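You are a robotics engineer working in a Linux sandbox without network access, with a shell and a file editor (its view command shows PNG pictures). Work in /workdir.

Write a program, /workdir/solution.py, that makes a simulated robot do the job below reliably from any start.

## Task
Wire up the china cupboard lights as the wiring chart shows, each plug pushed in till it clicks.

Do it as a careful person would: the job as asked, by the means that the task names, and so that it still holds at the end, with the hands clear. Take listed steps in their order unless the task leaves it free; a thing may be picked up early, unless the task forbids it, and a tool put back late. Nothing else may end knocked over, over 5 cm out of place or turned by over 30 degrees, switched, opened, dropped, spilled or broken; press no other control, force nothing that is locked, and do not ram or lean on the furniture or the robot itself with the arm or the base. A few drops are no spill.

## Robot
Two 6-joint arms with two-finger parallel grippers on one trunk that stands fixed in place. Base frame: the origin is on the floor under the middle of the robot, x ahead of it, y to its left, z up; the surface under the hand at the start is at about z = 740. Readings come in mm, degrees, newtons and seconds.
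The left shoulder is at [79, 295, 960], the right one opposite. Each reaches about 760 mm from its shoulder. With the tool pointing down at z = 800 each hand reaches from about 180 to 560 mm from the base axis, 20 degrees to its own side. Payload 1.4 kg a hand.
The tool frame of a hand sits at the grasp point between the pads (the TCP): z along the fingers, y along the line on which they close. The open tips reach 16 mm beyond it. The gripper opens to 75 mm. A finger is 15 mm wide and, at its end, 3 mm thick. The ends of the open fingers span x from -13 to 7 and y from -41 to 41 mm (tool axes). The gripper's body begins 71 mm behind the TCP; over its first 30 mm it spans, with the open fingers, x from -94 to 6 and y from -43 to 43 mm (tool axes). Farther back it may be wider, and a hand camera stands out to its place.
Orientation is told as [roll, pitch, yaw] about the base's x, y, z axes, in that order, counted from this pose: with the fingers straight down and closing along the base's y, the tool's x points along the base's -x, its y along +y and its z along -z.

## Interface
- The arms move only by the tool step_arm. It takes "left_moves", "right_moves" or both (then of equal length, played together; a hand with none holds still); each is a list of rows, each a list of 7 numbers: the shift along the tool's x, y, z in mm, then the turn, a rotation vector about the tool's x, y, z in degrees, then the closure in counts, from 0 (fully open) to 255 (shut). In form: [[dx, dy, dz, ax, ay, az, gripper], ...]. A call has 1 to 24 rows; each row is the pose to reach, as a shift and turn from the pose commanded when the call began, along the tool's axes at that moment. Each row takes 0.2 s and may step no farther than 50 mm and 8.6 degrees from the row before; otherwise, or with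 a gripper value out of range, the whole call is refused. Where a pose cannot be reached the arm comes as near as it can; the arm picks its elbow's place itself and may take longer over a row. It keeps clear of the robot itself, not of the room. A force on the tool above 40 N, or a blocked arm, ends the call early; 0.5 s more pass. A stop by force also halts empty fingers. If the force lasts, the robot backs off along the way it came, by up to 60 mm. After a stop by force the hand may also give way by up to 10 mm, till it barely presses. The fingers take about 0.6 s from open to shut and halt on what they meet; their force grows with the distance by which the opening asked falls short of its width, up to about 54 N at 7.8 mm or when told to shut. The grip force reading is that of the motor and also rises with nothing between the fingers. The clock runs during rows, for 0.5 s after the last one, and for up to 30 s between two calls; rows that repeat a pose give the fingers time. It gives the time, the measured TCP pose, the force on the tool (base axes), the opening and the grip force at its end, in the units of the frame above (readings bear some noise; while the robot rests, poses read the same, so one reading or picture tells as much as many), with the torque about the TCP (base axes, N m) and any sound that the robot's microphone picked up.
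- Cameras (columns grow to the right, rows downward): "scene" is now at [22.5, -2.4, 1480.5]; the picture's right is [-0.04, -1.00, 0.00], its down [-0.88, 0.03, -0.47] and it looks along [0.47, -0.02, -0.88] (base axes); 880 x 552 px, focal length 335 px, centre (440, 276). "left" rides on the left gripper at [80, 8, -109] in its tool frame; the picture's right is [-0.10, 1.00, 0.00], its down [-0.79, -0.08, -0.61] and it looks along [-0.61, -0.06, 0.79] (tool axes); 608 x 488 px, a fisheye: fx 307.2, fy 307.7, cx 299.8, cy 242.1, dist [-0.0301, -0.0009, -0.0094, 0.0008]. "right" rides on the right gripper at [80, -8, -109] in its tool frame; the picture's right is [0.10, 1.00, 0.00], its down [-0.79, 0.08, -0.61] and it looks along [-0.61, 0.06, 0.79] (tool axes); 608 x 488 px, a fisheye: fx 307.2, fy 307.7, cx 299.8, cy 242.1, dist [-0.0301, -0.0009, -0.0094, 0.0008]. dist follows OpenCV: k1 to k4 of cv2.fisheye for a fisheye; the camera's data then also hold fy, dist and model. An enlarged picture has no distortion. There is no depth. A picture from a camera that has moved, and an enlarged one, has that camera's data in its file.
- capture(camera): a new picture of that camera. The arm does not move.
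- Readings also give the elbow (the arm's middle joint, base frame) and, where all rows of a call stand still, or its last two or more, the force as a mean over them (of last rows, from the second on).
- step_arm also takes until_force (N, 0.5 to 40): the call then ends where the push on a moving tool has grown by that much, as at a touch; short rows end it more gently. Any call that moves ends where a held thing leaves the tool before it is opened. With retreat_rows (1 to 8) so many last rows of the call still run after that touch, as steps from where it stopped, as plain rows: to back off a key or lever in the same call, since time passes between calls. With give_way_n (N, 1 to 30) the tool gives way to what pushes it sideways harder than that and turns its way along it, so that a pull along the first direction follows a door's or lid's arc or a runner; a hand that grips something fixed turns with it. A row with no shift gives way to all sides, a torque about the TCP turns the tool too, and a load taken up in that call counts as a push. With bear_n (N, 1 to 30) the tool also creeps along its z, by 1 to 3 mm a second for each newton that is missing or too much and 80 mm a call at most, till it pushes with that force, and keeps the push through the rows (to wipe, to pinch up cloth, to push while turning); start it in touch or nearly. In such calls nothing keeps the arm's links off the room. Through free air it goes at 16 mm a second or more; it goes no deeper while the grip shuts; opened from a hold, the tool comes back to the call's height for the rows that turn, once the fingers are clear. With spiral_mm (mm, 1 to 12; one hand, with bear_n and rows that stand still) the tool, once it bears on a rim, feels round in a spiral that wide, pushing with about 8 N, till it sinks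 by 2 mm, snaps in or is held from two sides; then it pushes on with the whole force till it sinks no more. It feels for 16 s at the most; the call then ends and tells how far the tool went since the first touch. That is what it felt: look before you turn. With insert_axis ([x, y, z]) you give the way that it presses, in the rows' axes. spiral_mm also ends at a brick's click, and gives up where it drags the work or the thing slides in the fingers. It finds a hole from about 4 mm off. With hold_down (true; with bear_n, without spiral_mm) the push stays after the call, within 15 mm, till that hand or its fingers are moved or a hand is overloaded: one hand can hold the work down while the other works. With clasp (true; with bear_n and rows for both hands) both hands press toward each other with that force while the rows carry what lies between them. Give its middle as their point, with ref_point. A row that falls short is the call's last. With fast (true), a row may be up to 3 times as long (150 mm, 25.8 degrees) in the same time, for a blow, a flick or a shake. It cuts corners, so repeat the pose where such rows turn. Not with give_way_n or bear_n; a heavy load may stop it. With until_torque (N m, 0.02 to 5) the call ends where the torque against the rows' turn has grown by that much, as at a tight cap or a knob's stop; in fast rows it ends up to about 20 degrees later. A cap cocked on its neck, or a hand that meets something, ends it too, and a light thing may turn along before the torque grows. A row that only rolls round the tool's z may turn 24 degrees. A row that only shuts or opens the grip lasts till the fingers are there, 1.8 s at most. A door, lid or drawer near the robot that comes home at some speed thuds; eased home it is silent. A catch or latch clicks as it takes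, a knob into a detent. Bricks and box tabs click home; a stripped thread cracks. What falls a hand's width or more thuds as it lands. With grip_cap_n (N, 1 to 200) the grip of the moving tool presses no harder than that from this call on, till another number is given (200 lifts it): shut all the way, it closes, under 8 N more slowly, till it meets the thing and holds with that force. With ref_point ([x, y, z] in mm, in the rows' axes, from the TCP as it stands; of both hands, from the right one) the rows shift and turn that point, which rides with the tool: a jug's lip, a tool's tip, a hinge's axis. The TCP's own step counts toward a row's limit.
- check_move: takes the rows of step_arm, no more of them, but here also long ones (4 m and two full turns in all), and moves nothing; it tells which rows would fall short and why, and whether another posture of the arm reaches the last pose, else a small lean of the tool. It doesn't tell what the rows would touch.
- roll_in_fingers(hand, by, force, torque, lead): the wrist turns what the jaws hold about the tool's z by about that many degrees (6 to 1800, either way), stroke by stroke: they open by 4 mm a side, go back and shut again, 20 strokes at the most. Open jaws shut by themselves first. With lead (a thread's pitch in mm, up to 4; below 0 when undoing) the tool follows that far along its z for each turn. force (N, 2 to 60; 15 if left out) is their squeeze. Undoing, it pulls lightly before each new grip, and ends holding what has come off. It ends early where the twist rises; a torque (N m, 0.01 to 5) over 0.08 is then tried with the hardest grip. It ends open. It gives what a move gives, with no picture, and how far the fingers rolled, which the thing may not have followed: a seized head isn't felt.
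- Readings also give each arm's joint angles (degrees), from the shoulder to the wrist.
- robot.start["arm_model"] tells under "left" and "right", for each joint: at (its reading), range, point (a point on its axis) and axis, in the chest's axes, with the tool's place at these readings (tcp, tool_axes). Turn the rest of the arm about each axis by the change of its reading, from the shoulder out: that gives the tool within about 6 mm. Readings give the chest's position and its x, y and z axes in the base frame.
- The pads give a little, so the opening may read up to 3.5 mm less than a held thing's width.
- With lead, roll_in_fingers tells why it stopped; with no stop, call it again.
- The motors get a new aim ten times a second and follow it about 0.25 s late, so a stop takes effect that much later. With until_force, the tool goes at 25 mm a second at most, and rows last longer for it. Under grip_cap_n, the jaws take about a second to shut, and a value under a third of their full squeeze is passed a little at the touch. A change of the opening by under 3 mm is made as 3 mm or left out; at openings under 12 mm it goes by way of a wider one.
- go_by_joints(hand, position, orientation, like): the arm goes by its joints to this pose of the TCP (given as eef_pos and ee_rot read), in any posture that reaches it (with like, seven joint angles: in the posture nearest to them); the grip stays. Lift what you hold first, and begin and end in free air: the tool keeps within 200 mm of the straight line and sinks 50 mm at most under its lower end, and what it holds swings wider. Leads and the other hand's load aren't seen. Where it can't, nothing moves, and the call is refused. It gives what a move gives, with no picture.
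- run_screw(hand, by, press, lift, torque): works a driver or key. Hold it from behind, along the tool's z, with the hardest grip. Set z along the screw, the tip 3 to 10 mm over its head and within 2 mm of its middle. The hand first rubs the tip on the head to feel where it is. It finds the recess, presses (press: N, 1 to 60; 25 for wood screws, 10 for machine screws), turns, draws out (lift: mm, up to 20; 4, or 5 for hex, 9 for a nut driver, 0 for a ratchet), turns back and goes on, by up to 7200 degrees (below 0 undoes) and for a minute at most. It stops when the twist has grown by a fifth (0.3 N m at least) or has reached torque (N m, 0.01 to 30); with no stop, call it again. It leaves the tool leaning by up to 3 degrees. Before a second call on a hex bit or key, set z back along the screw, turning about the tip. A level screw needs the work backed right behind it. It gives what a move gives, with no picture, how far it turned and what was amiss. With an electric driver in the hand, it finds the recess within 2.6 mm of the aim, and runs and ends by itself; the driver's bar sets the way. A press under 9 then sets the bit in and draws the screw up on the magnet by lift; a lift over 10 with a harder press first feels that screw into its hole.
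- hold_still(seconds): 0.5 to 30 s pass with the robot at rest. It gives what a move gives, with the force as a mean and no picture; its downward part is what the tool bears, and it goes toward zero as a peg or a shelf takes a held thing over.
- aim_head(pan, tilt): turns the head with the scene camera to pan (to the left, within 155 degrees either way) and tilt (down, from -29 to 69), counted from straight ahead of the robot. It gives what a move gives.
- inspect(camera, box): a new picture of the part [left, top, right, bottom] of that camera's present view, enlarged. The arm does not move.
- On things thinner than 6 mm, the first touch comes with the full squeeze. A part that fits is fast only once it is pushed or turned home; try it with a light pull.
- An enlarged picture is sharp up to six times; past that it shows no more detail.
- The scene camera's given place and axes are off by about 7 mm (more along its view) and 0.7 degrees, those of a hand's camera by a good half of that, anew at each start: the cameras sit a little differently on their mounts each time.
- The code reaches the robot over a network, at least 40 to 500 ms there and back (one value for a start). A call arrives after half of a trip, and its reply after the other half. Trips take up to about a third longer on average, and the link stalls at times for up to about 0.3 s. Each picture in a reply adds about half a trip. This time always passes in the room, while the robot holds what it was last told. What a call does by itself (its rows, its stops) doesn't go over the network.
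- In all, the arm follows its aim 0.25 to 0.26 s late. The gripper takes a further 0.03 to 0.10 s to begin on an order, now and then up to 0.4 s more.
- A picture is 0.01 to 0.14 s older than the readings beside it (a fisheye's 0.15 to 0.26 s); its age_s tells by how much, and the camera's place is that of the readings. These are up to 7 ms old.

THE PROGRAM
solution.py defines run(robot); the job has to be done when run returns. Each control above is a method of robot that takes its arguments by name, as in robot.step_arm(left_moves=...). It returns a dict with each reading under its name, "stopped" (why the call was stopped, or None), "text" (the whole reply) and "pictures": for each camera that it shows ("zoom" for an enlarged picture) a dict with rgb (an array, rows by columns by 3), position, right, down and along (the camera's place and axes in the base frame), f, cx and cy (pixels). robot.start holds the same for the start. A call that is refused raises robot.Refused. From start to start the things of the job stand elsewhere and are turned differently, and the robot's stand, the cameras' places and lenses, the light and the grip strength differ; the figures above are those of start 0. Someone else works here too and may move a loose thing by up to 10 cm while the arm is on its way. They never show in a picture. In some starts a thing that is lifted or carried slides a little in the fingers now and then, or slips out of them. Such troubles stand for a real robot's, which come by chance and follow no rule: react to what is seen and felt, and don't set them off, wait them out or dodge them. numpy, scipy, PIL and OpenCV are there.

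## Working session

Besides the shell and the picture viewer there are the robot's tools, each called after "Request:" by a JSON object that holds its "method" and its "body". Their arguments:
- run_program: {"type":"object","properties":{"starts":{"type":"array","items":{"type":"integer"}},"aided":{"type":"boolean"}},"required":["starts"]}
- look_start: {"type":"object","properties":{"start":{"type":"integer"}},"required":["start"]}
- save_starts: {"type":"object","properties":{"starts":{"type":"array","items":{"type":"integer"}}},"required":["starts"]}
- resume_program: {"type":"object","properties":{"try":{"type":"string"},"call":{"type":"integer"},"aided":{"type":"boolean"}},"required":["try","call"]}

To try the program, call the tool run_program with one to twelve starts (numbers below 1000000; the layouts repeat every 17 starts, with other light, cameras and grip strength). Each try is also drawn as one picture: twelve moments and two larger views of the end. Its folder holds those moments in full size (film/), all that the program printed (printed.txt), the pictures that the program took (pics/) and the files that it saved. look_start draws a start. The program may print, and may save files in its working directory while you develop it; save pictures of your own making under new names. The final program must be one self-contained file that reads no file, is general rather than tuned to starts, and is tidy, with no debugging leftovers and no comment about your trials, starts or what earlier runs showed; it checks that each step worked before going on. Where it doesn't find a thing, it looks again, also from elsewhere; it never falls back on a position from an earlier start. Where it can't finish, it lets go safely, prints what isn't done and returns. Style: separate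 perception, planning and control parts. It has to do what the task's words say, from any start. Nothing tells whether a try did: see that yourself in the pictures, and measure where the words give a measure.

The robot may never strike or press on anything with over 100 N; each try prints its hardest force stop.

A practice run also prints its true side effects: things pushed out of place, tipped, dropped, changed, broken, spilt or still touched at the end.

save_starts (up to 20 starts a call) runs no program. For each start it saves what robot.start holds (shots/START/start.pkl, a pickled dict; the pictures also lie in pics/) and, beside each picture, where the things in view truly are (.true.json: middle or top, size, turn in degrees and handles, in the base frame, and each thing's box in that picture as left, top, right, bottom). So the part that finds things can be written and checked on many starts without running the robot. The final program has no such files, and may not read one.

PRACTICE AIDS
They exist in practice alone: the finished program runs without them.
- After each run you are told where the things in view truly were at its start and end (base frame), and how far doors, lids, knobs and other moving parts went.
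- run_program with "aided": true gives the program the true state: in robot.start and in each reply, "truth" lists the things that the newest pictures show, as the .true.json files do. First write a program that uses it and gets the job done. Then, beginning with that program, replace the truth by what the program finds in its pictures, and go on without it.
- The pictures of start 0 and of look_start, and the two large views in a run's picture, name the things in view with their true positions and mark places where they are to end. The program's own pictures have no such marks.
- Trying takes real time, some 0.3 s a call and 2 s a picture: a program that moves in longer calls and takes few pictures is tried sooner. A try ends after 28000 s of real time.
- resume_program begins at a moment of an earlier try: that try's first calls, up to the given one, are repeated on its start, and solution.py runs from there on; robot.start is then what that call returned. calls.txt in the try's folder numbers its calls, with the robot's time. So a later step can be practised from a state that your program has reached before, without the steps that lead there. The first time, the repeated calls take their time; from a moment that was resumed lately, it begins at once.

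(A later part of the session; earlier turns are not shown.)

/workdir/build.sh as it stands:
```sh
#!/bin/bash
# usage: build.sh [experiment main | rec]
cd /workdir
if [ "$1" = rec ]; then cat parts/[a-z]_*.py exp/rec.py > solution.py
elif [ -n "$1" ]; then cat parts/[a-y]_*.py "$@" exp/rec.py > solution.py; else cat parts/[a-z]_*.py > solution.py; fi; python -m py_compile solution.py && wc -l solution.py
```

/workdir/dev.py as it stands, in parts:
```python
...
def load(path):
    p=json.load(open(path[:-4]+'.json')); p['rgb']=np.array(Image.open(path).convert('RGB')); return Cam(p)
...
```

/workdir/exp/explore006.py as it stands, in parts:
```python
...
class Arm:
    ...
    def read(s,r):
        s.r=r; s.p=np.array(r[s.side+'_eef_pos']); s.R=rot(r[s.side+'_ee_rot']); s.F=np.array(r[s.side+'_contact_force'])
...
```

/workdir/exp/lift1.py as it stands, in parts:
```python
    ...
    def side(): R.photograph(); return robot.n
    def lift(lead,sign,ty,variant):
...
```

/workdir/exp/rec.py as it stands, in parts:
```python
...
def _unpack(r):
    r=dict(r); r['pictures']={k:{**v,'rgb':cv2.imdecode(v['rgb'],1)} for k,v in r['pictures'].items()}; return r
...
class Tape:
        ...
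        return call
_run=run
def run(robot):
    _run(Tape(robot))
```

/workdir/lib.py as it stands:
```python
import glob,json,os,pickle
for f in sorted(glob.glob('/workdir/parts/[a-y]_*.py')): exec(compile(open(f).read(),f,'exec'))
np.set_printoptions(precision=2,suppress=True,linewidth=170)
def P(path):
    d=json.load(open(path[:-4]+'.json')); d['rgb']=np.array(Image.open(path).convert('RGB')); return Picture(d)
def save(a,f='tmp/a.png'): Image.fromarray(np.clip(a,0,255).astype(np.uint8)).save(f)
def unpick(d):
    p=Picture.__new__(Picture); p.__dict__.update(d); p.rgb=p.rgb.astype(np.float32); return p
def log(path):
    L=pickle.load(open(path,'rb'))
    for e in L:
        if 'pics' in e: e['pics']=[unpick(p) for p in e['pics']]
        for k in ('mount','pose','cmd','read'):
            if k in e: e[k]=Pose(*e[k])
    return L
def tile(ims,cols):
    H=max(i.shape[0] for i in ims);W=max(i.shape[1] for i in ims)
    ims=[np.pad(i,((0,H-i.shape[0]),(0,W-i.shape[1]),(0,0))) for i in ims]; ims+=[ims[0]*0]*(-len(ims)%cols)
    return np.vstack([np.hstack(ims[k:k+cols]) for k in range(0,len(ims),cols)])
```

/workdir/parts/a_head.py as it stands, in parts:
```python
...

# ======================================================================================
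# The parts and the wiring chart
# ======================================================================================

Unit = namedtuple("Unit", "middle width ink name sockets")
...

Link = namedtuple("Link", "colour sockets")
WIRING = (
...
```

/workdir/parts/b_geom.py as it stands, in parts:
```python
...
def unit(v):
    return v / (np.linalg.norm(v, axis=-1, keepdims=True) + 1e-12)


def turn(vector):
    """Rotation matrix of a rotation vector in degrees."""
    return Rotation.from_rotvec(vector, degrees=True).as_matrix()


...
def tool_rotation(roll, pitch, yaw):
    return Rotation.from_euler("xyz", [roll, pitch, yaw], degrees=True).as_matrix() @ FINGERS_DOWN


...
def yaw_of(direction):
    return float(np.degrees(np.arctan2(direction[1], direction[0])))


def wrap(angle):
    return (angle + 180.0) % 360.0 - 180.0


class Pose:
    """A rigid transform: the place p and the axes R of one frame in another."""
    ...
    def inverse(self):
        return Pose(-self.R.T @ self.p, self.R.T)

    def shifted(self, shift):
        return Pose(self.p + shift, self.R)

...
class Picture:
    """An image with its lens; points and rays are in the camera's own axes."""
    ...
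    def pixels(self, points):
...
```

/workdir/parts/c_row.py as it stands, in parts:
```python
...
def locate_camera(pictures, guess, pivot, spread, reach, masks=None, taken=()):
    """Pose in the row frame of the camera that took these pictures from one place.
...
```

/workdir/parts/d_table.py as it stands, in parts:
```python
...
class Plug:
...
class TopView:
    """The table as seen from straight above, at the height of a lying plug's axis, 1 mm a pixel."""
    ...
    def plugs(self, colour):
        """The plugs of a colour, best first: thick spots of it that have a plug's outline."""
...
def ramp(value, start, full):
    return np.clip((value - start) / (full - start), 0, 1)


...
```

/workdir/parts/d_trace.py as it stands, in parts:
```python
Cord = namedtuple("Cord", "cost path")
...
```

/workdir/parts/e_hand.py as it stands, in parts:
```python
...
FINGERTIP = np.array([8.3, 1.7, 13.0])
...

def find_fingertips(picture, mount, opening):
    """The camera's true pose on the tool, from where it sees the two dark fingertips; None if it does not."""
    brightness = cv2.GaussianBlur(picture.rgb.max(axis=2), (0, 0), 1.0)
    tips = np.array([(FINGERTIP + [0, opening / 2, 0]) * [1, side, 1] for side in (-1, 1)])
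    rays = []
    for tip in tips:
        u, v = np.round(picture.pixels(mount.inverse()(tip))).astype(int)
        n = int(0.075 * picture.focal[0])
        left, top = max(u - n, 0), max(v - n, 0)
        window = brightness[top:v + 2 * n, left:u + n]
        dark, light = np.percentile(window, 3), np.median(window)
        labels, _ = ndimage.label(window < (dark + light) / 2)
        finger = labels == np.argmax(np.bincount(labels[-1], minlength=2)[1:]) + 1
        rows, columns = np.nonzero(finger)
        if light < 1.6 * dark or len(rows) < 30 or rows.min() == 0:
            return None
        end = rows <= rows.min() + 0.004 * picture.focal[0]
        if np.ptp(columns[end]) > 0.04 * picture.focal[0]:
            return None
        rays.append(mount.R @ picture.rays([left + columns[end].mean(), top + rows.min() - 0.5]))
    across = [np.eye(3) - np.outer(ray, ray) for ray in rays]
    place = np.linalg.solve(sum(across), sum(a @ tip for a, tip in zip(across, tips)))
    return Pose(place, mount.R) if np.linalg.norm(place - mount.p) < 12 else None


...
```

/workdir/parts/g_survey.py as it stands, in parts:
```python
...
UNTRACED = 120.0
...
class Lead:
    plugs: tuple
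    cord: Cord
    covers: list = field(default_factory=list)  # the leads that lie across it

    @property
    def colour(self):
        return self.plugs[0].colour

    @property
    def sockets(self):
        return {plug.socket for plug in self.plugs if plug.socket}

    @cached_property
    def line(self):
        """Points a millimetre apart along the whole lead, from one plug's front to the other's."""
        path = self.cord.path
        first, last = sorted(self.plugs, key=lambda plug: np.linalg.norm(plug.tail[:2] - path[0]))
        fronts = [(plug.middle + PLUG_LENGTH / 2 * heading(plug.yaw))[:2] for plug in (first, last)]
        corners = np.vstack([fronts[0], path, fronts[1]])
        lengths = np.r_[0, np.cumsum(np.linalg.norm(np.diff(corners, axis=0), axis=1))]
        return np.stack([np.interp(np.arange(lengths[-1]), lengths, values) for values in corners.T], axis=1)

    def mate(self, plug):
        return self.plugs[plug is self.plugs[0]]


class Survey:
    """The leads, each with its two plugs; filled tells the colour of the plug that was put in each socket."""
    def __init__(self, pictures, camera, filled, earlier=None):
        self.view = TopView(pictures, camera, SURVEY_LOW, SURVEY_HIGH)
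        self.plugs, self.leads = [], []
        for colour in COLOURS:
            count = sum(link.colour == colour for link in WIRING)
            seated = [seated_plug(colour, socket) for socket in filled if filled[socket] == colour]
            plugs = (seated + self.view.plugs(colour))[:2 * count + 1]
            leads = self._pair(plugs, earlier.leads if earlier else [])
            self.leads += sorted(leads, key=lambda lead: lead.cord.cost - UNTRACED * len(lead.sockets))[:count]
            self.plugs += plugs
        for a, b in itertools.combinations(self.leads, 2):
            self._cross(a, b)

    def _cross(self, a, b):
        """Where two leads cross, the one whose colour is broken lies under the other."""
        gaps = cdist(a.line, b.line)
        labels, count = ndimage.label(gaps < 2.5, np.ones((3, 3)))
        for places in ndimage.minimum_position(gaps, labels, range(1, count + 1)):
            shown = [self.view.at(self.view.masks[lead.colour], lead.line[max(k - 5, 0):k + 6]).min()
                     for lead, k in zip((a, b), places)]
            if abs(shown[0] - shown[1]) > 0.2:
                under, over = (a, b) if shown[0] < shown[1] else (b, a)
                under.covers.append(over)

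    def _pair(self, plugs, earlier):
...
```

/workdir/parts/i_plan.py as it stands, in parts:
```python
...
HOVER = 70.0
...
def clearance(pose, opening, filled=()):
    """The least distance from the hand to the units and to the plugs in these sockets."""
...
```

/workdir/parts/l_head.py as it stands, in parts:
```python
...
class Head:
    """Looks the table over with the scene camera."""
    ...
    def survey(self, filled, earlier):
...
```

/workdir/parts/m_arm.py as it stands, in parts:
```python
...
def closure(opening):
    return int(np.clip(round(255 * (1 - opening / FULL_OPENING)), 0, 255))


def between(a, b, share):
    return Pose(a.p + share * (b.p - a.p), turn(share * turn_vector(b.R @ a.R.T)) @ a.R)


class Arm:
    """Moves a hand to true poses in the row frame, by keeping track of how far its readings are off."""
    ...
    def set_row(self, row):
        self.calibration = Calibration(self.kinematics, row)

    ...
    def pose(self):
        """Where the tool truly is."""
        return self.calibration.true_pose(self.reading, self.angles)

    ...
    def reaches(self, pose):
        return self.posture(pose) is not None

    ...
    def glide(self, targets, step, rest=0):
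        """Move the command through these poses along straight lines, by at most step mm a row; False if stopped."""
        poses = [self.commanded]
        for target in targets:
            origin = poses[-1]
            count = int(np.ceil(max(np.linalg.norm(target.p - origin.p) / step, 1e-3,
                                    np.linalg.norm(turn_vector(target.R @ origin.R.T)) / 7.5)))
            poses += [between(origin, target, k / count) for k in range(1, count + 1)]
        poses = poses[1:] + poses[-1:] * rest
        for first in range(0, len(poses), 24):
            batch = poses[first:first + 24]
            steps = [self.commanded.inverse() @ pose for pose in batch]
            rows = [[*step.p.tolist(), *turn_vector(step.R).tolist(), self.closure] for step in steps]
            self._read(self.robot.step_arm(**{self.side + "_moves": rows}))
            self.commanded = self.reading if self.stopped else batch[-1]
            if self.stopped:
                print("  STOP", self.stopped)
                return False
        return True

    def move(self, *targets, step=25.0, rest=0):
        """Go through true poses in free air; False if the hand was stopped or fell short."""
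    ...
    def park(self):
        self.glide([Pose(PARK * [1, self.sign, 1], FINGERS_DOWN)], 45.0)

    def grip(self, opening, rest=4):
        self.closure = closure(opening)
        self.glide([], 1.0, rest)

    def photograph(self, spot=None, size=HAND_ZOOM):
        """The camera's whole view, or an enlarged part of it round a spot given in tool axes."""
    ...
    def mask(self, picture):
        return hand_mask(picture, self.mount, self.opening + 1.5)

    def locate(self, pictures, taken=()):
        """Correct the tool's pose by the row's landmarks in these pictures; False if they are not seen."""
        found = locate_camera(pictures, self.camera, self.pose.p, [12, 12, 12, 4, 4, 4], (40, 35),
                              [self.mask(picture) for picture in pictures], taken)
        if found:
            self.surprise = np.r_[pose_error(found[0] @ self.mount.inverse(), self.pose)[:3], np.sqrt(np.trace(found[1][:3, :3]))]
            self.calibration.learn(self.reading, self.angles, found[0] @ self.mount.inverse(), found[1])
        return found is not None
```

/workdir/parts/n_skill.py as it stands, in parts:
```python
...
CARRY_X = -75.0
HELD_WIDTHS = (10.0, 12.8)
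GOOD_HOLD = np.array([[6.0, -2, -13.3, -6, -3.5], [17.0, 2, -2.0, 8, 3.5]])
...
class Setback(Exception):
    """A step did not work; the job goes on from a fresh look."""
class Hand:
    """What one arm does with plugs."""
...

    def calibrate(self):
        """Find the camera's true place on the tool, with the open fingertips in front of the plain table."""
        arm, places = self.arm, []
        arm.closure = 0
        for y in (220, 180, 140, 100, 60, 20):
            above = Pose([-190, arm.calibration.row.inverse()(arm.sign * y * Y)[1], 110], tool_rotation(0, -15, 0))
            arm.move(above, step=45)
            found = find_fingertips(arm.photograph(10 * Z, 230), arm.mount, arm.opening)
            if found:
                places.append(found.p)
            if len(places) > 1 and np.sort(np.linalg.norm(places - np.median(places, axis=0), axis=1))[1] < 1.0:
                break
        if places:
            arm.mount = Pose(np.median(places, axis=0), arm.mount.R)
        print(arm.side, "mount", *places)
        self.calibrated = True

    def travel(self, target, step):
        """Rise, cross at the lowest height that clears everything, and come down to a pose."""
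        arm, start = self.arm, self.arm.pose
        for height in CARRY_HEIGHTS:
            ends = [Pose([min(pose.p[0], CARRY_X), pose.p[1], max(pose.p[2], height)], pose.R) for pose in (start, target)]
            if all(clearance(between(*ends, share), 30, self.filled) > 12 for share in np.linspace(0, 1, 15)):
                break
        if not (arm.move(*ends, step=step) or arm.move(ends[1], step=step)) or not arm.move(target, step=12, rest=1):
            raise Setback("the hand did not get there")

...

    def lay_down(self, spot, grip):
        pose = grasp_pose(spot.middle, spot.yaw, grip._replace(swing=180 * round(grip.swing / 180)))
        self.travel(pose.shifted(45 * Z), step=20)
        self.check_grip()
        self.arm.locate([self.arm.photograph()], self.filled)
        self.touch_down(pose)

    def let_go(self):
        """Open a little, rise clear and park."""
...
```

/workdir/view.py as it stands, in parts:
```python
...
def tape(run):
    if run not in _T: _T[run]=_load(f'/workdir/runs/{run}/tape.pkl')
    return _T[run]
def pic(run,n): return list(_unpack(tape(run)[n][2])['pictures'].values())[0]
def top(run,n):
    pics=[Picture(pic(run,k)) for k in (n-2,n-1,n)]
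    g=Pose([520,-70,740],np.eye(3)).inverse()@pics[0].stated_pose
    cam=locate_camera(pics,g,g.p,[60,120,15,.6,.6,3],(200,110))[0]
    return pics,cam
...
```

View /workdir/tmp/a.png

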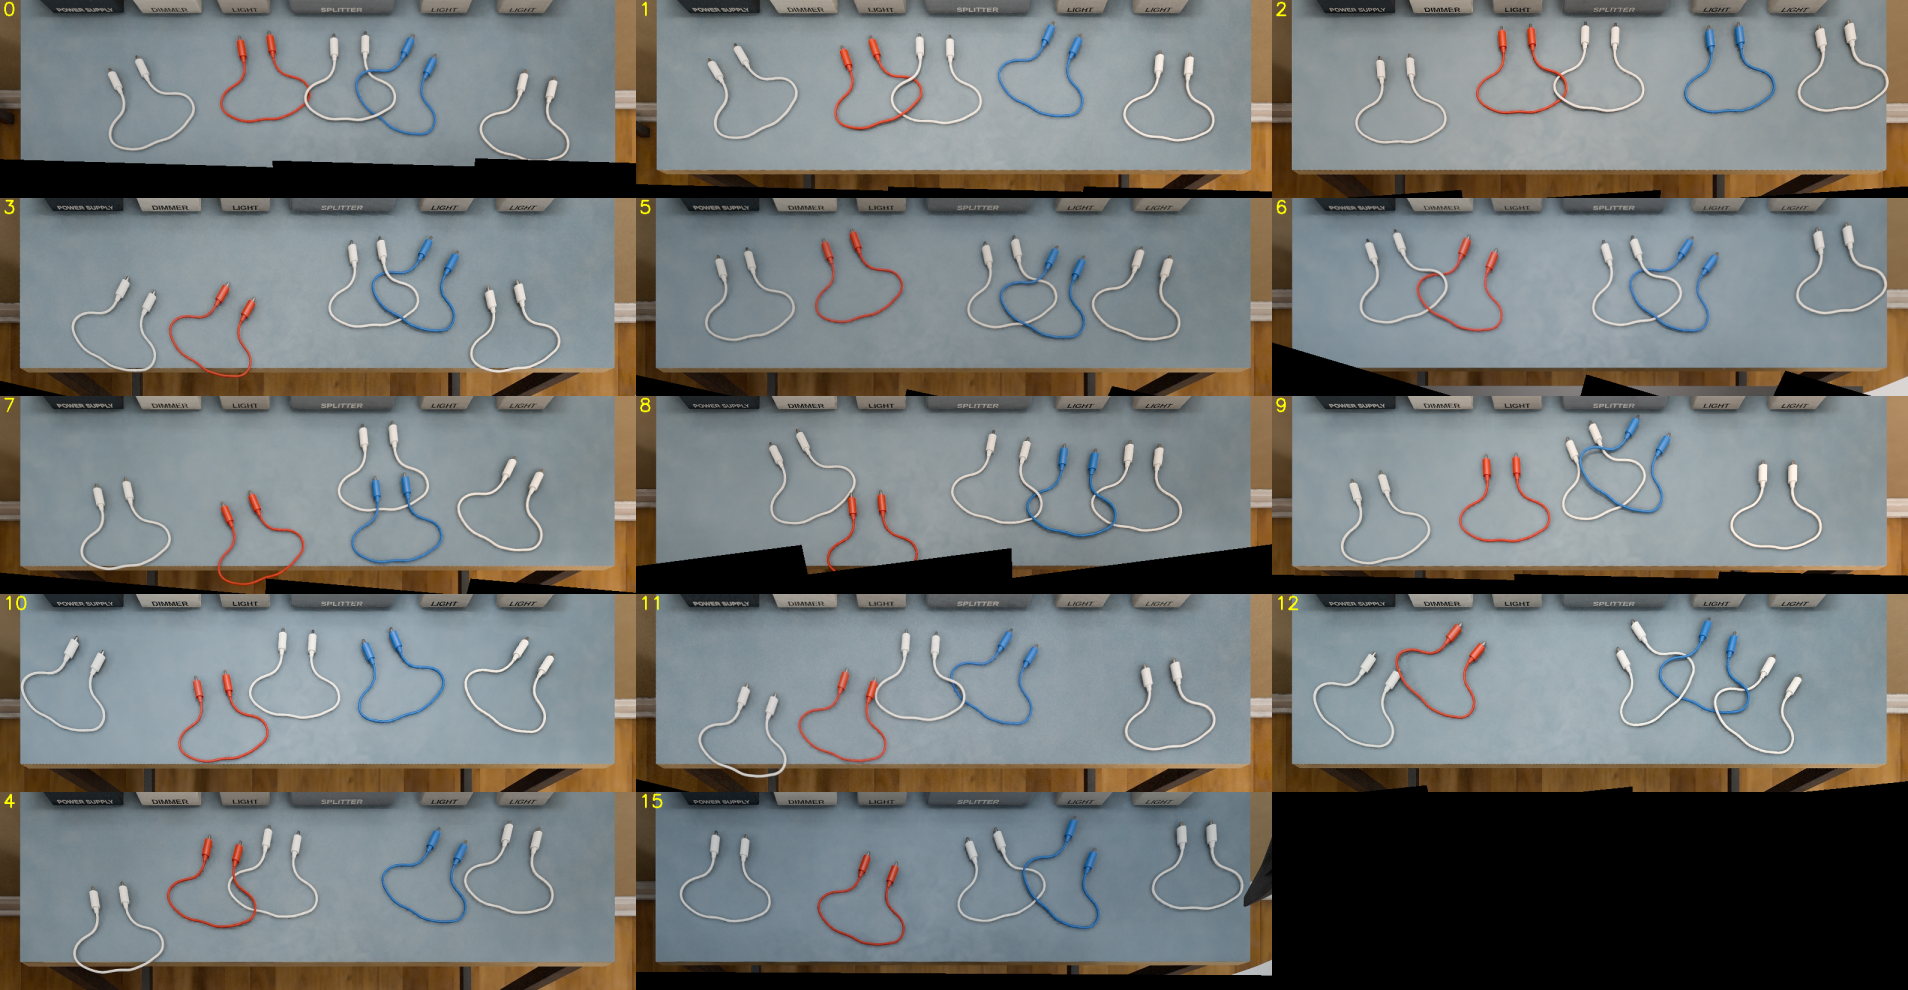

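```bash
cd /workdir && mkdir -p old/v2 && cp parts/* old/v2/ && python - <<'E'
s=open('parts/a_head.py').read()
i=s.index('Link = namedtuple')
s=s[:i]+'''# The links in the order of work, each with the place along the row where its lead is laid ready.  Where two
# links cross, the second is begun at its socket outside the first, and its other plug is carried over.
Link = namedtuple("Link", "colour sockets place")
WIRING = (
    Link("white", (("light A", "A"), ("splitter", "A")), 85),
    Link("blue", (("dimmer", "OUT"), ("splitter", "IN")), 245),
    Link("red", (("supply", "OUT"), ("dimmer", "IN")), 395),
    Link("white", (("splitter", "B"), ("light B", "B")), -95),
    Link("white", (("light C", "C"), ("splitter", "C")), -275),
)
'''
open('parts/a_head.py','w').write(s)

s=open('parts/g_survey.py').read()
s=s.replace('''    covers: list = field(default_factory=list)  # the leads that lie across it
''','''    covers: list = field(default_factory=list)  # (lead, how far from this one's middle) for each that lies across it
''')
s=s.replace('''                under, over = (a, b) if shown[0] < shown[1] else (b, a)
                under.covers.append(over)
''','''                under, over, k = (a, b, places[0]) if shown[0] < shown[1] else (b, a, places[1])
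                under.covers.append((over, abs(k - len(under.line) / 2)))
''')
open('parts/g_survey.py','w').write(s)

s=open('parts/i_plan.py').read()
i=s.index('''

# ======================================================================================
# Planning: which plug goes where next''')
open('parts/k_next.py','w').write(s[i:])
open('parts/i_plan.py','w').write(s[:i])
E
cat > parts/j_layout.py <<'E'


# ======================================================================================
# Planning: laying the leads out, each in front of its sockets
# ======================================================================================
# A lead is moved by lifting it at the middle of its cord.  It hangs clear of the others, and when
# it is lowered with a backward sweep it lies in a U with both plugs pointing at the units.

PLACES = sorted({link.place for link in WIRING} | {490, 320, 165, -5, -185, -345, -415})
LOOP_HALF_WIDTH, CORD_OPENING = 70.0, 28.0
HANG_HEIGHT, HANG_LEAN = 230.0, 30.0
RISING_PATH = ((0, 0), (10, 45), (35, 105), (55, 165), (55, HANG_HEIGHT))  # toward the plugs, and up
LAYING_PATH = ((-140, HANG_HEIGHT), (-140, 145), (-170, 95), (-200, 45), (-215, 5))  # x and z
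CORD_PITCHES = (0.0, -15.0, -30.0)

Lift = namedtuple("Lift", "arm lead place rising crossing laying")


def cord_pose(place, pitch, yaw):
    """The tool's pose with the fingers' lowest corner at this place; aloft it leans forward, to reach farther."""
    R = turn(-HANG_LEAN * place[2] / HANG_HEIGHT * Y) @ tool_rotation(0, pitch, yaw)
    return Pose(place - R @ [6.5 * (pitch < 0), 0, 16], R)


def laying_path(y, pitch, yaw):
    return [cord_pose(np.array([x, y, z], float), pitch, yaw) for x, z in LAYING_PATH]


def rising_path(lead, index, pitch, yaw):
    place = np.r_[lead.line[index], 0.0]
    ahead = unit((lead.plugs[0].middle + lead.plugs[1].middle) / 2 * [1, 1, 0] - place)
    return [cord_pose(place + along * ahead + up * Z, pitch, yaw + (np.copysign(90, yaw) - yaw) * up / HANG_HEIGHT)
            for along, up in RISING_PATH]


def lies_ready(lead, place, slack):
    left, right = sorted(lead.plugs, key=lambda plug: -plug.middle[1])
    misses = [abs((left.middle[1] + right.middle[1]) / 2 - place) / 20, abs(left.middle[1] - right.middle[1] - 55) / 18]
    misses += [max(abs(plug.middle[0] + 100) / 40, abs(plug.yaw) / 20) for plug in lead.plugs]
    return max(misses) < slack


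class Layout:
    """Finds the fewest lifts that bring a loose lead to the place of every open link."""

    def __init__(self, arms):
        self.arms, self.lifts, self.failures = arms, [], []
        self.ways = list(itertools.product(arms, CORD_PITCHES))
        self.yaws = {(arm, pitch, place): self._laying_yaws(arm, pitch, place)
                     for arm, pitch in self.ways for place in PLACES}

    @staticmethod
    def _laying_yaws(arm, pitch, place):
        return [yaw for yaw in (90, -90) if all(map(arm.reaches, laying_path(place, pitch, yaw)[::-2]))
                and all(arm.reaches(laying_path(place + k, pitch, yaw + k)[-1]) for k in (-10, 10))]

    def _hold(self, survey, lead, arm, pitch):
        """The cheapest way for this arm to pick the lead up, as (cost, path); None if there is none."""
        line, options = lead.line, []
        others = np.vstack([line[:90], line[-90:]] + [other.line for other in survey.leads if other is not lead])
        for offset in range(-48, 49, 8):
            k = len(line) // 2 + offset
            room = np.linalg.norm(others - line[k], axis=1).min()
            tried = sum(0.4 + (lift.arm is arm) for lift in self.failures if np.linalg.norm(lift.rising[0].p[:2] - line[k]) < 14)
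            cost = (offset / 40) ** 2 + 3 * ramp(-room, -24, -6) + tried
            options += [(cost, k, wrap(yaw_of(line[k + 12] - line[k - 12]) + half)) for half in (0, 180)]
        for cost, k, yaw in sorted(options):
            path = rising_path(lead, k, pitch, yaw)
            if all(map(arm.reaches, path[::2])) and clearance(path[0], CORD_OPENING, survey.filled) > 8:
                return cost, path
        return None

    def _search(self, survey, leads, links, holds):
        """A* over the leads' places, where None stands for a lead that has not been moved; gives the first lift."""
        spans = [(lead.line[:, 1].min(), lead.line[:, 1].max()) for lead in leads]
        fixed = [(lead.line[:, 1].min(), lead.line[:, 1].max()) for lead in survey.leads if lead not in leads]
        ready = {(k, link.place) for k, lead in enumerate(leads) for link in links if lead.colour == link.colour
                 and lies_ready(lead, link.place, 1 + 0.4 * sum(lift.place == link.place for lift in self.lifts))}

        @lru_cache(maxsize=None)
        def overlap(place, span):
            depth = min(place + LOOP_HALF_WIDTH - span[0], span[1] - place + LOOP_HALF_WIDTH)
            return max(0.0, depth - 5) / 12

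        @lru_cache(maxsize=None)
        def carry(k, origin, place):
            options = [(1 - pitch / 100 + (0 if origin is not None else holds[k][arm, pitch][0]), index)
                       for index, (arm, pitch) in enumerate(self.ways) if self.yaws[arm, pitch, place]
                       and (holds[k][arm, pitch] if origin is None else self.yaws[arm, pitch, origin])]
            return min(options, default=None)

        def wanting(state):
            return sum(not any(lead.colour == link.colour and (at == link.place or at is None and (k, link.place) in ready)
                               for k, (lead, at) in enumerate(zip(leads, state))) for link in links)

        start, order = (None,) * len(leads), itertools.count()
        queue, costs = [(wanting(start), 0.0, next(order), start, None)], {start: 0.0}
        while queue and len(costs) < 150000:
            _, cost, _, state, first = heapq.heappop(queue)
            if cost > costs[state]:
                continue
            if not wanting(state):
                return first
            taken = [span if at is None else (at - LOOP_HALF_WIDTH, at + LOOP_HALF_WIDTH) for span, at in zip(spans, state)]
            for k, lead in enumerate(leads):
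                pinned = sum(1.5 - along / 160 for over, along in lead.covers
                             if state[k] is None and (over not in leads or state[leads.index(over)] is None))
                for place in PLACES:
                    way, after = carry(k, state[k], place), (*state[:k], place, *state[k + 1:])
                    crowding = sum(overlap(place, span) for span in taken[:k] + taken[k + 1:])
                    if way is None or crowding > 4:
                        continue
                    total = cost + way[0] + pinned + crowding + sum(min(overlap(place, span), 3) for span in fixed)
                    if total < costs.get(after, np.inf):
                        costs[after] = total
                        heapq.heappush(queue, (total + 1.3 * wanting(after), total, next(order), after,
                                               first or (k, place, self.ways[way[1]])))
        return None

    def next_lift(self, survey):
        """The next lift to make; None if all lies ready or no lift helps."""
        leads = [lead for lead in survey.leads if not lead.sockets and lead.cord.cost < UNTRACED]
        links = []
        for link in WIRING:
            spare = sum(lead.colour == link.colour for lead in leads) - sum(other.colour == link.colour for other in links)
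            if spare and not set(link.sockets) & set(survey.filled):
                links.append(link)
        holds = [LazyTable(lambda way, lead=lead: self._hold(survey, lead, *way)) for lead in leads]
        first = self._search(survey, leads, links, holds)
        if first is None:
            return None
        k, place, (arm, pitch) = first
        rising = holds[k][arm, pitch][1]
        yaw = np.copysign(90, -rising[-1].R[1, 0])
        final = yaw if yaw in self.yaws[arm, pitch, place] else -yaw
        laying = laying_path(place, pitch, final)
        halfway = np.array([LAYING_PATH[0][0], (rising[-1].p[1] + place) / 2, HANG_HEIGHT])
        self.lifts.append(Lift(arm, leads[k], place, rising, [cord_pose(halfway, pitch, (yaw + final) / 2), laying[0]], laying[1:]))
        return self.lifts[-1]


class LazyTable(dict):
    """Works each entry out when it is first asked for."""

    def __init__(self, work_out):
        super().__init__()
        self.work_out = work_out

    def __missing__(self, key):
        return self.setdefault(key, self.work_out(key))
E
python - <<'E'
s=open('/workdir/parts/g_survey.py').read()
s=s.replace('''        self.plugs, self.leads = [], []
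''','''        self.filled, self.plugs, self.leads = list(filled), [], []
''')
open('/workdir/parts/g_survey.py','w').write(s)
E
cat > tmp/lay.py <<'E'
exec(open('view.py').read().split("if __name__")[0])
import time
class Rb: pass
def fake(colour,y):
    l=copy.copy(U); dy=y-U.line[:,1].mean(); dx=-215-U.line[:,0].min()
    n=Lead(tuple(Plug(colour,p.middle+[dx,dy,0],p.yaw) for p in U.plugs),Cord(5,U.cord.path+[dx,dy])); return n
import copy
pics,cam=top('020_start0',116); U=next(l for l in Survey(pics,cam,{}).leads if l.colour=='red')
print([p.middle for p in U.plugs],U.line.min(0),U.line.max(0))
for s in [0,1,2,3,5,6,7,8,9,10,11,12,4,15]:
    if s in (4,15): pics,cam=top(f'018_start{s}',7)
    else:
        pics=[P(f) for f in sorted(glob.glob(f'runs/005_start{s}/pics/*zoom.png'))]
        g=Pose([530,-80,740],np.eye(3)).inverse()@pics[0].stated_pose
        cam=locate_camera(pics,g,g.p,[60,120,15,.6,.6,3],(200,110))[0]
    sv=Survey(pics,cam,{}); row=pics[0].stated_pose@cam.inverse(); row=Pose([*row.p[:2],740],turn(yaw_of(row.R[:,0])*Z))
    rb=Rb(); rb.start=pickle.load(open(f'shots/{s}/start.pkl','rb')); arms=[Arm(rb,k) for k in ('left','right')]
    for a in arms: a.set_row(row)
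    t=time.time(); lay=Layout(arms); out=[]; ts=[]
    for _ in range(14):
        f=lay.next_lift(sv); ts.append(time.time()-t); t=time.time()
        if f is None: break
        ok=all(f.arm.reaches(between(a,b,q)) for a,b in zip([f.rising[-1]]+f.crossing,f.crossing) for q in (.3,.6,1))
        out.append('%s:%s%d>%d(%d%s%s)'%(f.arm.side[0].upper(),f.lead.colour[0],f.lead.line[:,1].mean(),f.place,np.degrees(np.arcsin(f.rising[0].R[2,0])),'c'*len(f.lead.covers),'' if ok else '!'))
        sv.leads.remove(f.lead)
        for l in sv.leads: l.covers=[c for c in l.covers if c[0] is not f.lead]
        sv.leads.append(fake(f.lead.colour,f.place))
    print(s,row.p[:2].round(),*out,'t%.0f/%.0f'%(ts[0],sum(ts)))
E
python tmp/lay.py
```

```text
[array([-74.7, 219. ,   6.5]), array([-78.3, 270.1,   6.5])] [-206.9  178.8] [-61.9 321.7]
0 [492.   7.] R:w-308>-275(0) R:w-14>-415(0c) L:r129>490(0) L:w323>85(0) L:b-95>245(0) R:w-415>-95(0) L:r490>395(0) t1/5
1 [537.  -1.] R:w-320>-275(0) L:r171>245(0c) R:w69>-415(0) L:w377>85(0) L:r245>395(0) L:b-111>245(-14) R:w-415>-95(0) t1/6
2 [ 543. -149.] L:r154>490(0c) R:b-192>165(0) R:w-380>-275(0) R:w23>-95(0) R:b165>-415(0) L:w356>85(0) L:r490>395(0) R:b-415>245(-14) t1/7
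3 [ 538. -133.] R:w-286>-275(0) L:w373>85(0) L:r211>395(0) R:b-127>245(-14c) R:w-51>-95(0) t1/4
5 [ 524. -128.] L:r203>245(0) L:w383>85(0) L:r245>395(0) R:b-115>245(-14) R:w-54>-95(0) t1/4
6 [488. -72.] R:w-377>-275(0) R:b-101>-415(0c) R:w-33>-95(0) L:w355>85(0c) L:r251>395(0) R:b-415>245(-29) t1/5
7 [521. -76.] R:w-270>-275(0) L:r140>490(0) L:w363>85(0) L:r490>395(0) L:b-90>245(-14) R:w-68>-95(0) t1/4
8 [466. -90.] t2/2
9 [522. -87.] R:b-19>-415(0) R:w21>-95(0) L:r182>245(0) L:w384>85(0) L:r245>395(0) R:b-415>245(-29) t1/4
10 [555. -86.] R:w-281>-275(0) R:b-93>-415(0) L:w458>-95(-29) L:r199>395(0) L:w77>85(0) R:b-415>245(-29) t1/4
11 [ 538. -135.] R:w-318>-275(0) R:w387>-415(-29) L:r220>395(0) R:b-30>245(-14cc) R:w-415>-95(0) t1/3
12 [543. -87.] L:w425>85(0) L:r288>395(0) R:b-154>245(-29cc) R:w-241>-275(0) R:w-65>-95(0) t2/4
4 [528. -88.] R:w-282>-275(0) R:b-144>-415(0) L:w374>395(0) L:w395>-95(-29) L:r213>395(0) L:w112>85(0) R:b-415>245(-29) t1/5
15 [ 485. -187.] R:w-365>-275(0) R:r189>-415(0) R:b-143>245(0) R:w-35>-95(0) L:w418>85(-14) R:r-415>395(-29) t1/4
```

```bash
cd /workdir && grep -h mount runs/018_start*/printed.txt; cat > tmp/ft.py <<'E'
exec(open('view.py').read().split("if __name__")[0])
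run='018_start15'; T=tape(run); ims=[]
class Rb: pass
rb=Rb(); rb.start=_unpack(T[0][2]); arm=Arm(rb,'right'); print(arm.mount.p)
for n,e in enumerate(T[:22]):
    if e[0]=='inspect' and e[1]['camera']=='right':
        p=Picture(pic(run,n)); op=e[2].get('right_gripper_width',74.9); f=find_fingertips(p,arm.mount,op); print(n,op,p.focal,p.size,f and f.p)
        im=np.ascontiguousarray(255*(p.rgb/255)**0.6)
        for side in (-1,1):
            u,v=np.round(p.pixels(arm.mount.inverse()((FINGERTIP+[0,op/2,0])*[1,side,1]))).astype(int); k=int(0.075*p.focal[0])
            cv2.rectangle(im,(u-k,v-k),(u+k,v+2*k),(255,255,0),1); cv2.circle(im,(u,v),2,(255,0,0),-1)
        ims.append(cv2.resize(im[100:420],None,fx=.8,fy=.8))
save(tile(ims,3))
E
python tmp/ft.py
```

```text
left mount [  81.9    6.4 -113.6] [  82.1    6.4 -113.7]
right mount [ 75.1  -0.4 -97. ] [  78.    -3.8 -107.2]
left mount [  80.3    7.4 -108.9] [  80.5    7.4 -109. ]
right mount [  77.4   -7.5 -108.9] [  77.2   -6.7 -106.5] [  77.1   -6.7 -106.5]
left mount [  80.1    4.7 -107.7] [  80.2    4.7 -107.5]
left mount [  81.4    7.4 -110.1] [  81.3    7.5 -109.9]
right mount [  82.5   -4.9 -109. ] [  82.5   -4.9 -108.9]
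[  75.3   -7.8 -104.3]
9 74.9 [707.3 707.3] [608 608] None
11 74.9 [707.3 707.3] [608 608] None
13 74.9 [707.3 707.3] [608 608] [ 75.1  -0.4 -97. ]
15 74.9 [707.3 707.3] [608 608] [  78.    -3.8 -107.2]
17 74.9 [707.3 707.3] [608 608] None
19 74.9 [707.3 707.3] [608 608] None
```

View /workdir/tmp/a.png

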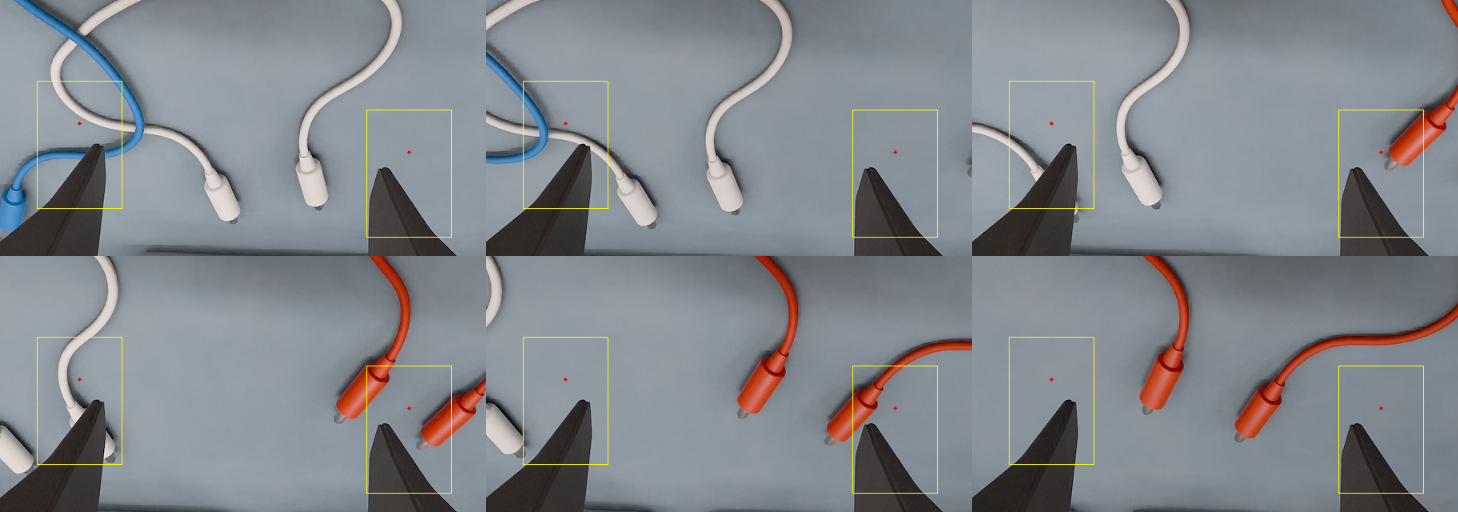

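```bash
cd /workdir && cat > tmp/ft.py <<'E'
exec(open('view.py').read().split("if __name__")[0])
src=open('parts/e_hand.py').read().replace('< 12 else','< 40 else'); exec(src)
run='018_start15'; T=tape(run); ims=[]
class Rb: pass
rb=Rb(); rb.start=_unpack(T[0][2]); arm=Arm(rb,'right'); print(arm.mount.p, arm.lens.focal, arm.mount.R[:,2])
for n,e in enumerate(T[:22]):
    if e[0]=='step_arm': print(n,e[2]['right_gripper_width'],e[1].get('right_moves',[[0]])[-1][-1])
    if e[0]=='inspect' and e[1]['camera']=='right':
        p=Picture(pic(run,n)); op=e[2].get('right_gripper_width',74.9); f=find_fingertips(p,arm.mount,op); print(n,op,f and f.p, (arm.reading.inverse()@p.stated_pose).p*0)
for s in range(17):
    rb.start=pickle.load(open(f'shots/{s}/start.pkl','rb')); o=[]
    for k in ('left','right'):
        arm=Arm(rb,k); f=find_fingertips(arm.lens,arm.mount,arm.opening); o+=[arm.mount.p.round(1),arm.lens.focal.round()[0],f and (f.p-arm.mount.p).round(1)]
    print(s,*o)
E
python tmp/ft.py
```

```text
[  75.3   -7.8 -104.3] [307.2 307.7] [-0.6  0.1  0.8]
1 74.9 0
2 74.9 0
8 74.9 0
9 74.9 [  94.5  -12.  -129.4] [0. 0. 0.]
10 74.9 0
11 74.9 [  88.6   -8.  -118. ] [0. 0. 0.]
12 74.9 0
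13 74.9 [ 75.1  -0.4 -97. ] [0. 0. 0.]
14 74.9 0
15 74.9 [  78.    -3.8 -107.2] [0. 0. 0.]
16 74.9 0
17 74.9 [  88.8   -8.1 -118.3] [0. 0. 0.]
18 74.9 0
19 74.9 [  88.8   -8.1 -118.3] [0. 0. 0.]
20 33.8 139
21 33.8 139
0 [  80.3    8.  -108.5] 307.0 [ 2.  -1.5 -5.5] [  80.6   -8.8 -110.1] 307.0 [-0.3 -1.   5.5]
1 [  79.9    8.2 -108.2] 307.0 [-3.2 -4.6 -0.5] [  80.3   -7.3 -109.6] 307.0 [ 2.9 -6.4 -5.2]
2 [  80.     8.1 -108.3] 307.0 [-0.3  0.4  5.8] [  79.9   -7.1 -109.9] 307.0 [ 5.6  2.  -2.8]
3 [  79.8    7.7 -108.8] 307.0 [ 2.9 -4.8 -3.7] [  79.6   -7.5 -110. ] 307.0 [ 4.6 -3.7 -0.3]
4 [  80.4    8.1 -108.5] 307.0 [-0.5 -3.3  0.8] [  80.5   -7.3 -109.6] 307.0 [-3.   0.6  3.2]
5 [  80.     7.9 -108.7] 307.0 [-4.1  0.2  2.5] [  80.2   -7.4 -109.8] 307.0 [ 0.6 -1.   4.6]
6 [  80.1    7.5 -108.8] 307.0 [-7.3 -1.1  7.3] [  79.6   -8.3 -109.6] 307.0 [ 4.9 -3.3 -2.1]
7 [  80.5    7.9 -108.4] 307.0 [-4.5  0.9  8.3] [  80.4   -8.5 -109.9] 307.0 [-0.4  1.3 -2.4]
8 [  80.4    7.7 -108.4] 307.0 [ 1.8  3.9 -1.1] [  80.5   -8.5 -109.9] 307.0 [-0.6  3.9  1.3]
9 [  80.5    8.  -108.4] 307.0 [ 0.8 -0.4 -1.7] [  80.5   -7.9 -109.7] 307.0 [2.4 2.9 0.1]
10 [  79.9    7.9 -108.8] 307.0 [ 6.4 -1.6 -3.6] [  80.3   -7.5 -109.8] 307.0 [ 3.   2.6 -7.3]
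11 [  80.6    7.9 -108.1] 307.0 [-4.6 -0.2  7.6] [  80.6   -8.3 -109.8] 307.0 [ 6.9  0.8 -7.1]
12 [  80.1    7.3 -108.8] 307.0 [ 1.1 -2.9 -1.4] [  79.7   -8.  -110. ] 307.0 [ 5.1  2.  -7.2]
13 [  80.4    8.  -108.6] 307.0 [-3.  -4.8  2.9] [  80.2   -8.2 -109.9] 307.0 [-1.5 -2.   3.3]
14 [  79.7    7.7 -108.6] 307.0 [-1.3 -6.8  5.9] [  79.5   -7.9 -109.7] 307.0 [3.5 0.5 1.4]
15 [  79.8    7.5 -108.3] 307.0 [ 0.8  0.  -0.7] [  75.3   -7.8 -104.3] 307.0 [ 13.6  -0.3 -14. ]
16 [  80.2    7.7 -108.6] 307.0 [ 7.2  0.3 -6. ] [  80.2   -8.2 -109.7] 307.0 [-0.9  2.8 -3.5]
```

```bash
cd /workdir && python - <<'E'
s=open('parts/e_hand.py').read()
s=s.replace('''def find_fingertips(picture, mount, opening):
    """The camera's true pose on the tool, from where it sees the two dark fingertips; None if it does not."""
    brightness = cv2.GaussianBlur(picture.rgb.max(axis=2), (0, 0), 1.0)
''','''def find_fingertips(pictures, mount, opening):
    """The camera's true pose on the tool, from the two fingertips that stay dark in all these pictures; or None."""
    picture = pictures[0]
    brightness = cv2.GaussianBlur(np.max([p.rgb for p in pictures], axis=(0, 3)), (0, 0), 1.0)
''')
s=s.replace("n = int(0.075 * picture.focal[0])","n = int(0.1 * picture.focal[0])")
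s=s.replace("np.linalg.norm(place - mount.p) < 12","np.linalg.norm(place - mount.p) < 28")
open('parts/e_hand.py','w').write(s)

s=open('parts/d_trace.py').read()
s+='''

def match_cord(view, lead, place, reach):
    """The shift that lays a lead's line on its colour in another view, best near this place; None if none does."""
    shifts = np.moveaxis(np.mgrid[-reach:reach + 1, -reach:reach + 1], 0, -1).reshape(-1, 2)
    points = lead.line[::3] + shifts[:, None]
    shown, seen = view.at(view.masks[lead.colour], points), view.at(view.seen.astype(np.float32), points)
    near = np.exp(-(np.linalg.norm(lead.line[::3] - place[:2], axis=1) / 35) ** 2) + 0.1
    scores = shown @ near / np.maximum(seen @ near, 0.3 * near.sum())
    return np.r_[shifts[scores.argmax()], 0.0] if scores.max() > 0.45 else None
'''
open('parts/d_trace.py','w').write(s)

s=open('parts/n_skill.py').read()
i=s.index('    def calibrate(self):'); j=s.index('    def travel(')
s=s[:i]+'''    def calibrate(self):
        """Find the camera's true place on the tool, with the open fingertips in front of the plain table."""
        arm, pictures = self.arm, []
        arm.closure = 0
        for y in (260, 200, 140, 80, 20):
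            above = Pose([-190, arm.calibration.row.inverse()(arm.sign * y * Y)[1], 110], tool_rotation(0, -15, 0))
            arm.move(above, step=45)
            pictures.append(arm.photograph(10 * Z, 260))
            finds = [find_fingertips(pictures[:count], arm.mount, arm.opening) for count in (len(pictures) - 1, 9) if count]
            if len(pictures) > 2 and all(finds) and np.linalg.norm(finds[0].p - finds[1].p) < 1:
                break
        print(arm.side, "mount", arm.mount.p, *[f and f.p for f in finds], len(pictures))
        arm.mount = finds[-1] or arm.mount
        self.calibrated = arm.locate([arm.photograph()], self.filled, 25) and finds[-1] is not None

'''+s[j:]
s=s.replace('''    def lay_down(self, spot, grip):''','''    def feel_table(self, pose):
        """Sink toward a pose until the fingertips stop on the table."""
        arm = self.arm
        if not arm.move(pose.shifted(9 * Z), step=12):
            raise Setback("something is in the way of the fingers")
        for _ in range(5):
            height = arm.pose.p[2]
            if not arm.glide([arm.commanded.shifted(-4 * Z)], 4.0) or height - arm.pose.p[2] < 1.6:
                break
        print("  felt", arm.pose.p - pose.p, arm.force)

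    def lift(self, lift):
        """Take a lead by the middle of its cord, carry it hanging and lay it down."""
        arm, grasp = self.arm, lift.rising[0]
        if not self.calibrated:
            self.calibrate()
        arm.closure = closure(CORD_OPENING + 12)
        self.travel(grasp.shifted(HOVER * Z), step=45)
        picture = arm.photograph()
        located = arm.locate([picture], self.filled)
        corner = np.round(grasp.p[:2]).astype(int)
        view = TopView([picture], arm.camera, corner - 180, corner + 180, [arm.mask(picture)])
        shift = match_cord(view, lift.lead, grasp.p, 16)
        print("  cord", shift, located and arm.surprise)
        if shift is None:
            raise Setback(f"the {lift.lead.colour} lead is not where it was")
        arm.closure = closure(CORD_OPENING)
        self.feel_table(grasp.shifted(shift))
        arm.grip(0, rest=5)
        widths = [arm.opening]
        for path, step in ((lift.rising[1:], 14), (lift.crossing, 22), (lift.laying, 12)):
            if not CORD_WIDTHS[0] < arm.opening < CORD_WIDTHS[1]:
                raise Setback(f"the fingers are {arm.opening} mm apart, which is not one cord")
            arm.move(*path, step=step, rest=2)
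            widths.append(arm.opening)
        print("  widths", widths)

    def lay_down(self, spot, grip):''')
s=s.replace("HELD_WIDTHS = (10.0, 12.8)","HELD_WIDTHS, CORD_WIDTHS = (10.0, 12.8), (0.6, 4.0)")
open('parts/n_skill.py','w').write(s)

s=open('parts/m_arm.py').read()
s=s.replace("def locate(self, pictures, taken=()):","def locate(self, pictures, taken, doubt=12):")
s=s.replace("[12, 12, 12, 4, 4, 4], (40, 35),","[doubt] * 3 + [4] * 3, (28 + doubt, 23 + doubt),")
open('parts/m_arm.py','w').write(s)

s=open('exp/rec.py').read()
s=s.replace('''_run=run
def run(robot):
    _run(Tape(robot))''','''_run=run
def run(robot):
    import builtins,traceback
    log=open('log.txt','w'); t=Tape(robot)
    def p(*a):
        builtins.print(t.n,*a,file=log,flush=True)
        if str(a[0]).startswith(('END','Not done','All ')): builtins.print(*a)
    globals()['print']=p
    _run(t)''')
open('exp/rec.py','w').write(s)
E
cat > exp/stage.py <<'E'

def show(survey):
    print("SURVEY",*["%s%d[%s]%s"%(l.colour[0],l.cord.cost," ".join("%d,%d,%d"%(*p.middle[:2],p.yaw) for p in l.plugs),'c'*len(l.covers)) for l in sorted(survey.leads,key=lambda l:-l.line[:,1].mean())])
def run(robot):
    filled={}
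    arms=[Arm(robot,side) for side in ("left","right")]
    hands={arm:Hand(arm,filled) for arm in arms}
    for arm in arms: arm.park()
    head=Head(robot); survey=head.survey(filled,None)
    for arm in arms: arm.set_row(head.row)
    layout=Layout(arms)
    for _ in range(14):
        show(survey)
        f=layout.next_lift(survey)
        if f is None: break
        print('LIFT %s %s%d>%d pitch %d flip %d'%(f.arm.side,f.lead.colour,f.lead.line[:,1].mean(),f.place,np.degrees(np.arcsin(f.rising[0].R[2,0])),f.rising[-1].R[1,0]*f.laying[0].R[1,0]<0),f.rising[0].p)
        try: hands[f.arm].lift(f)
        except Setback as e: print('SETBACK',e); layout.failures.append(f)
        hands[f.arm].let_go()
        survey=head.survey(filled,survey)
    print('END',len(layout.lifts),len(layout.failures))
E
./build.sh exp/stage.py
```

```text
1724 solution.py
```

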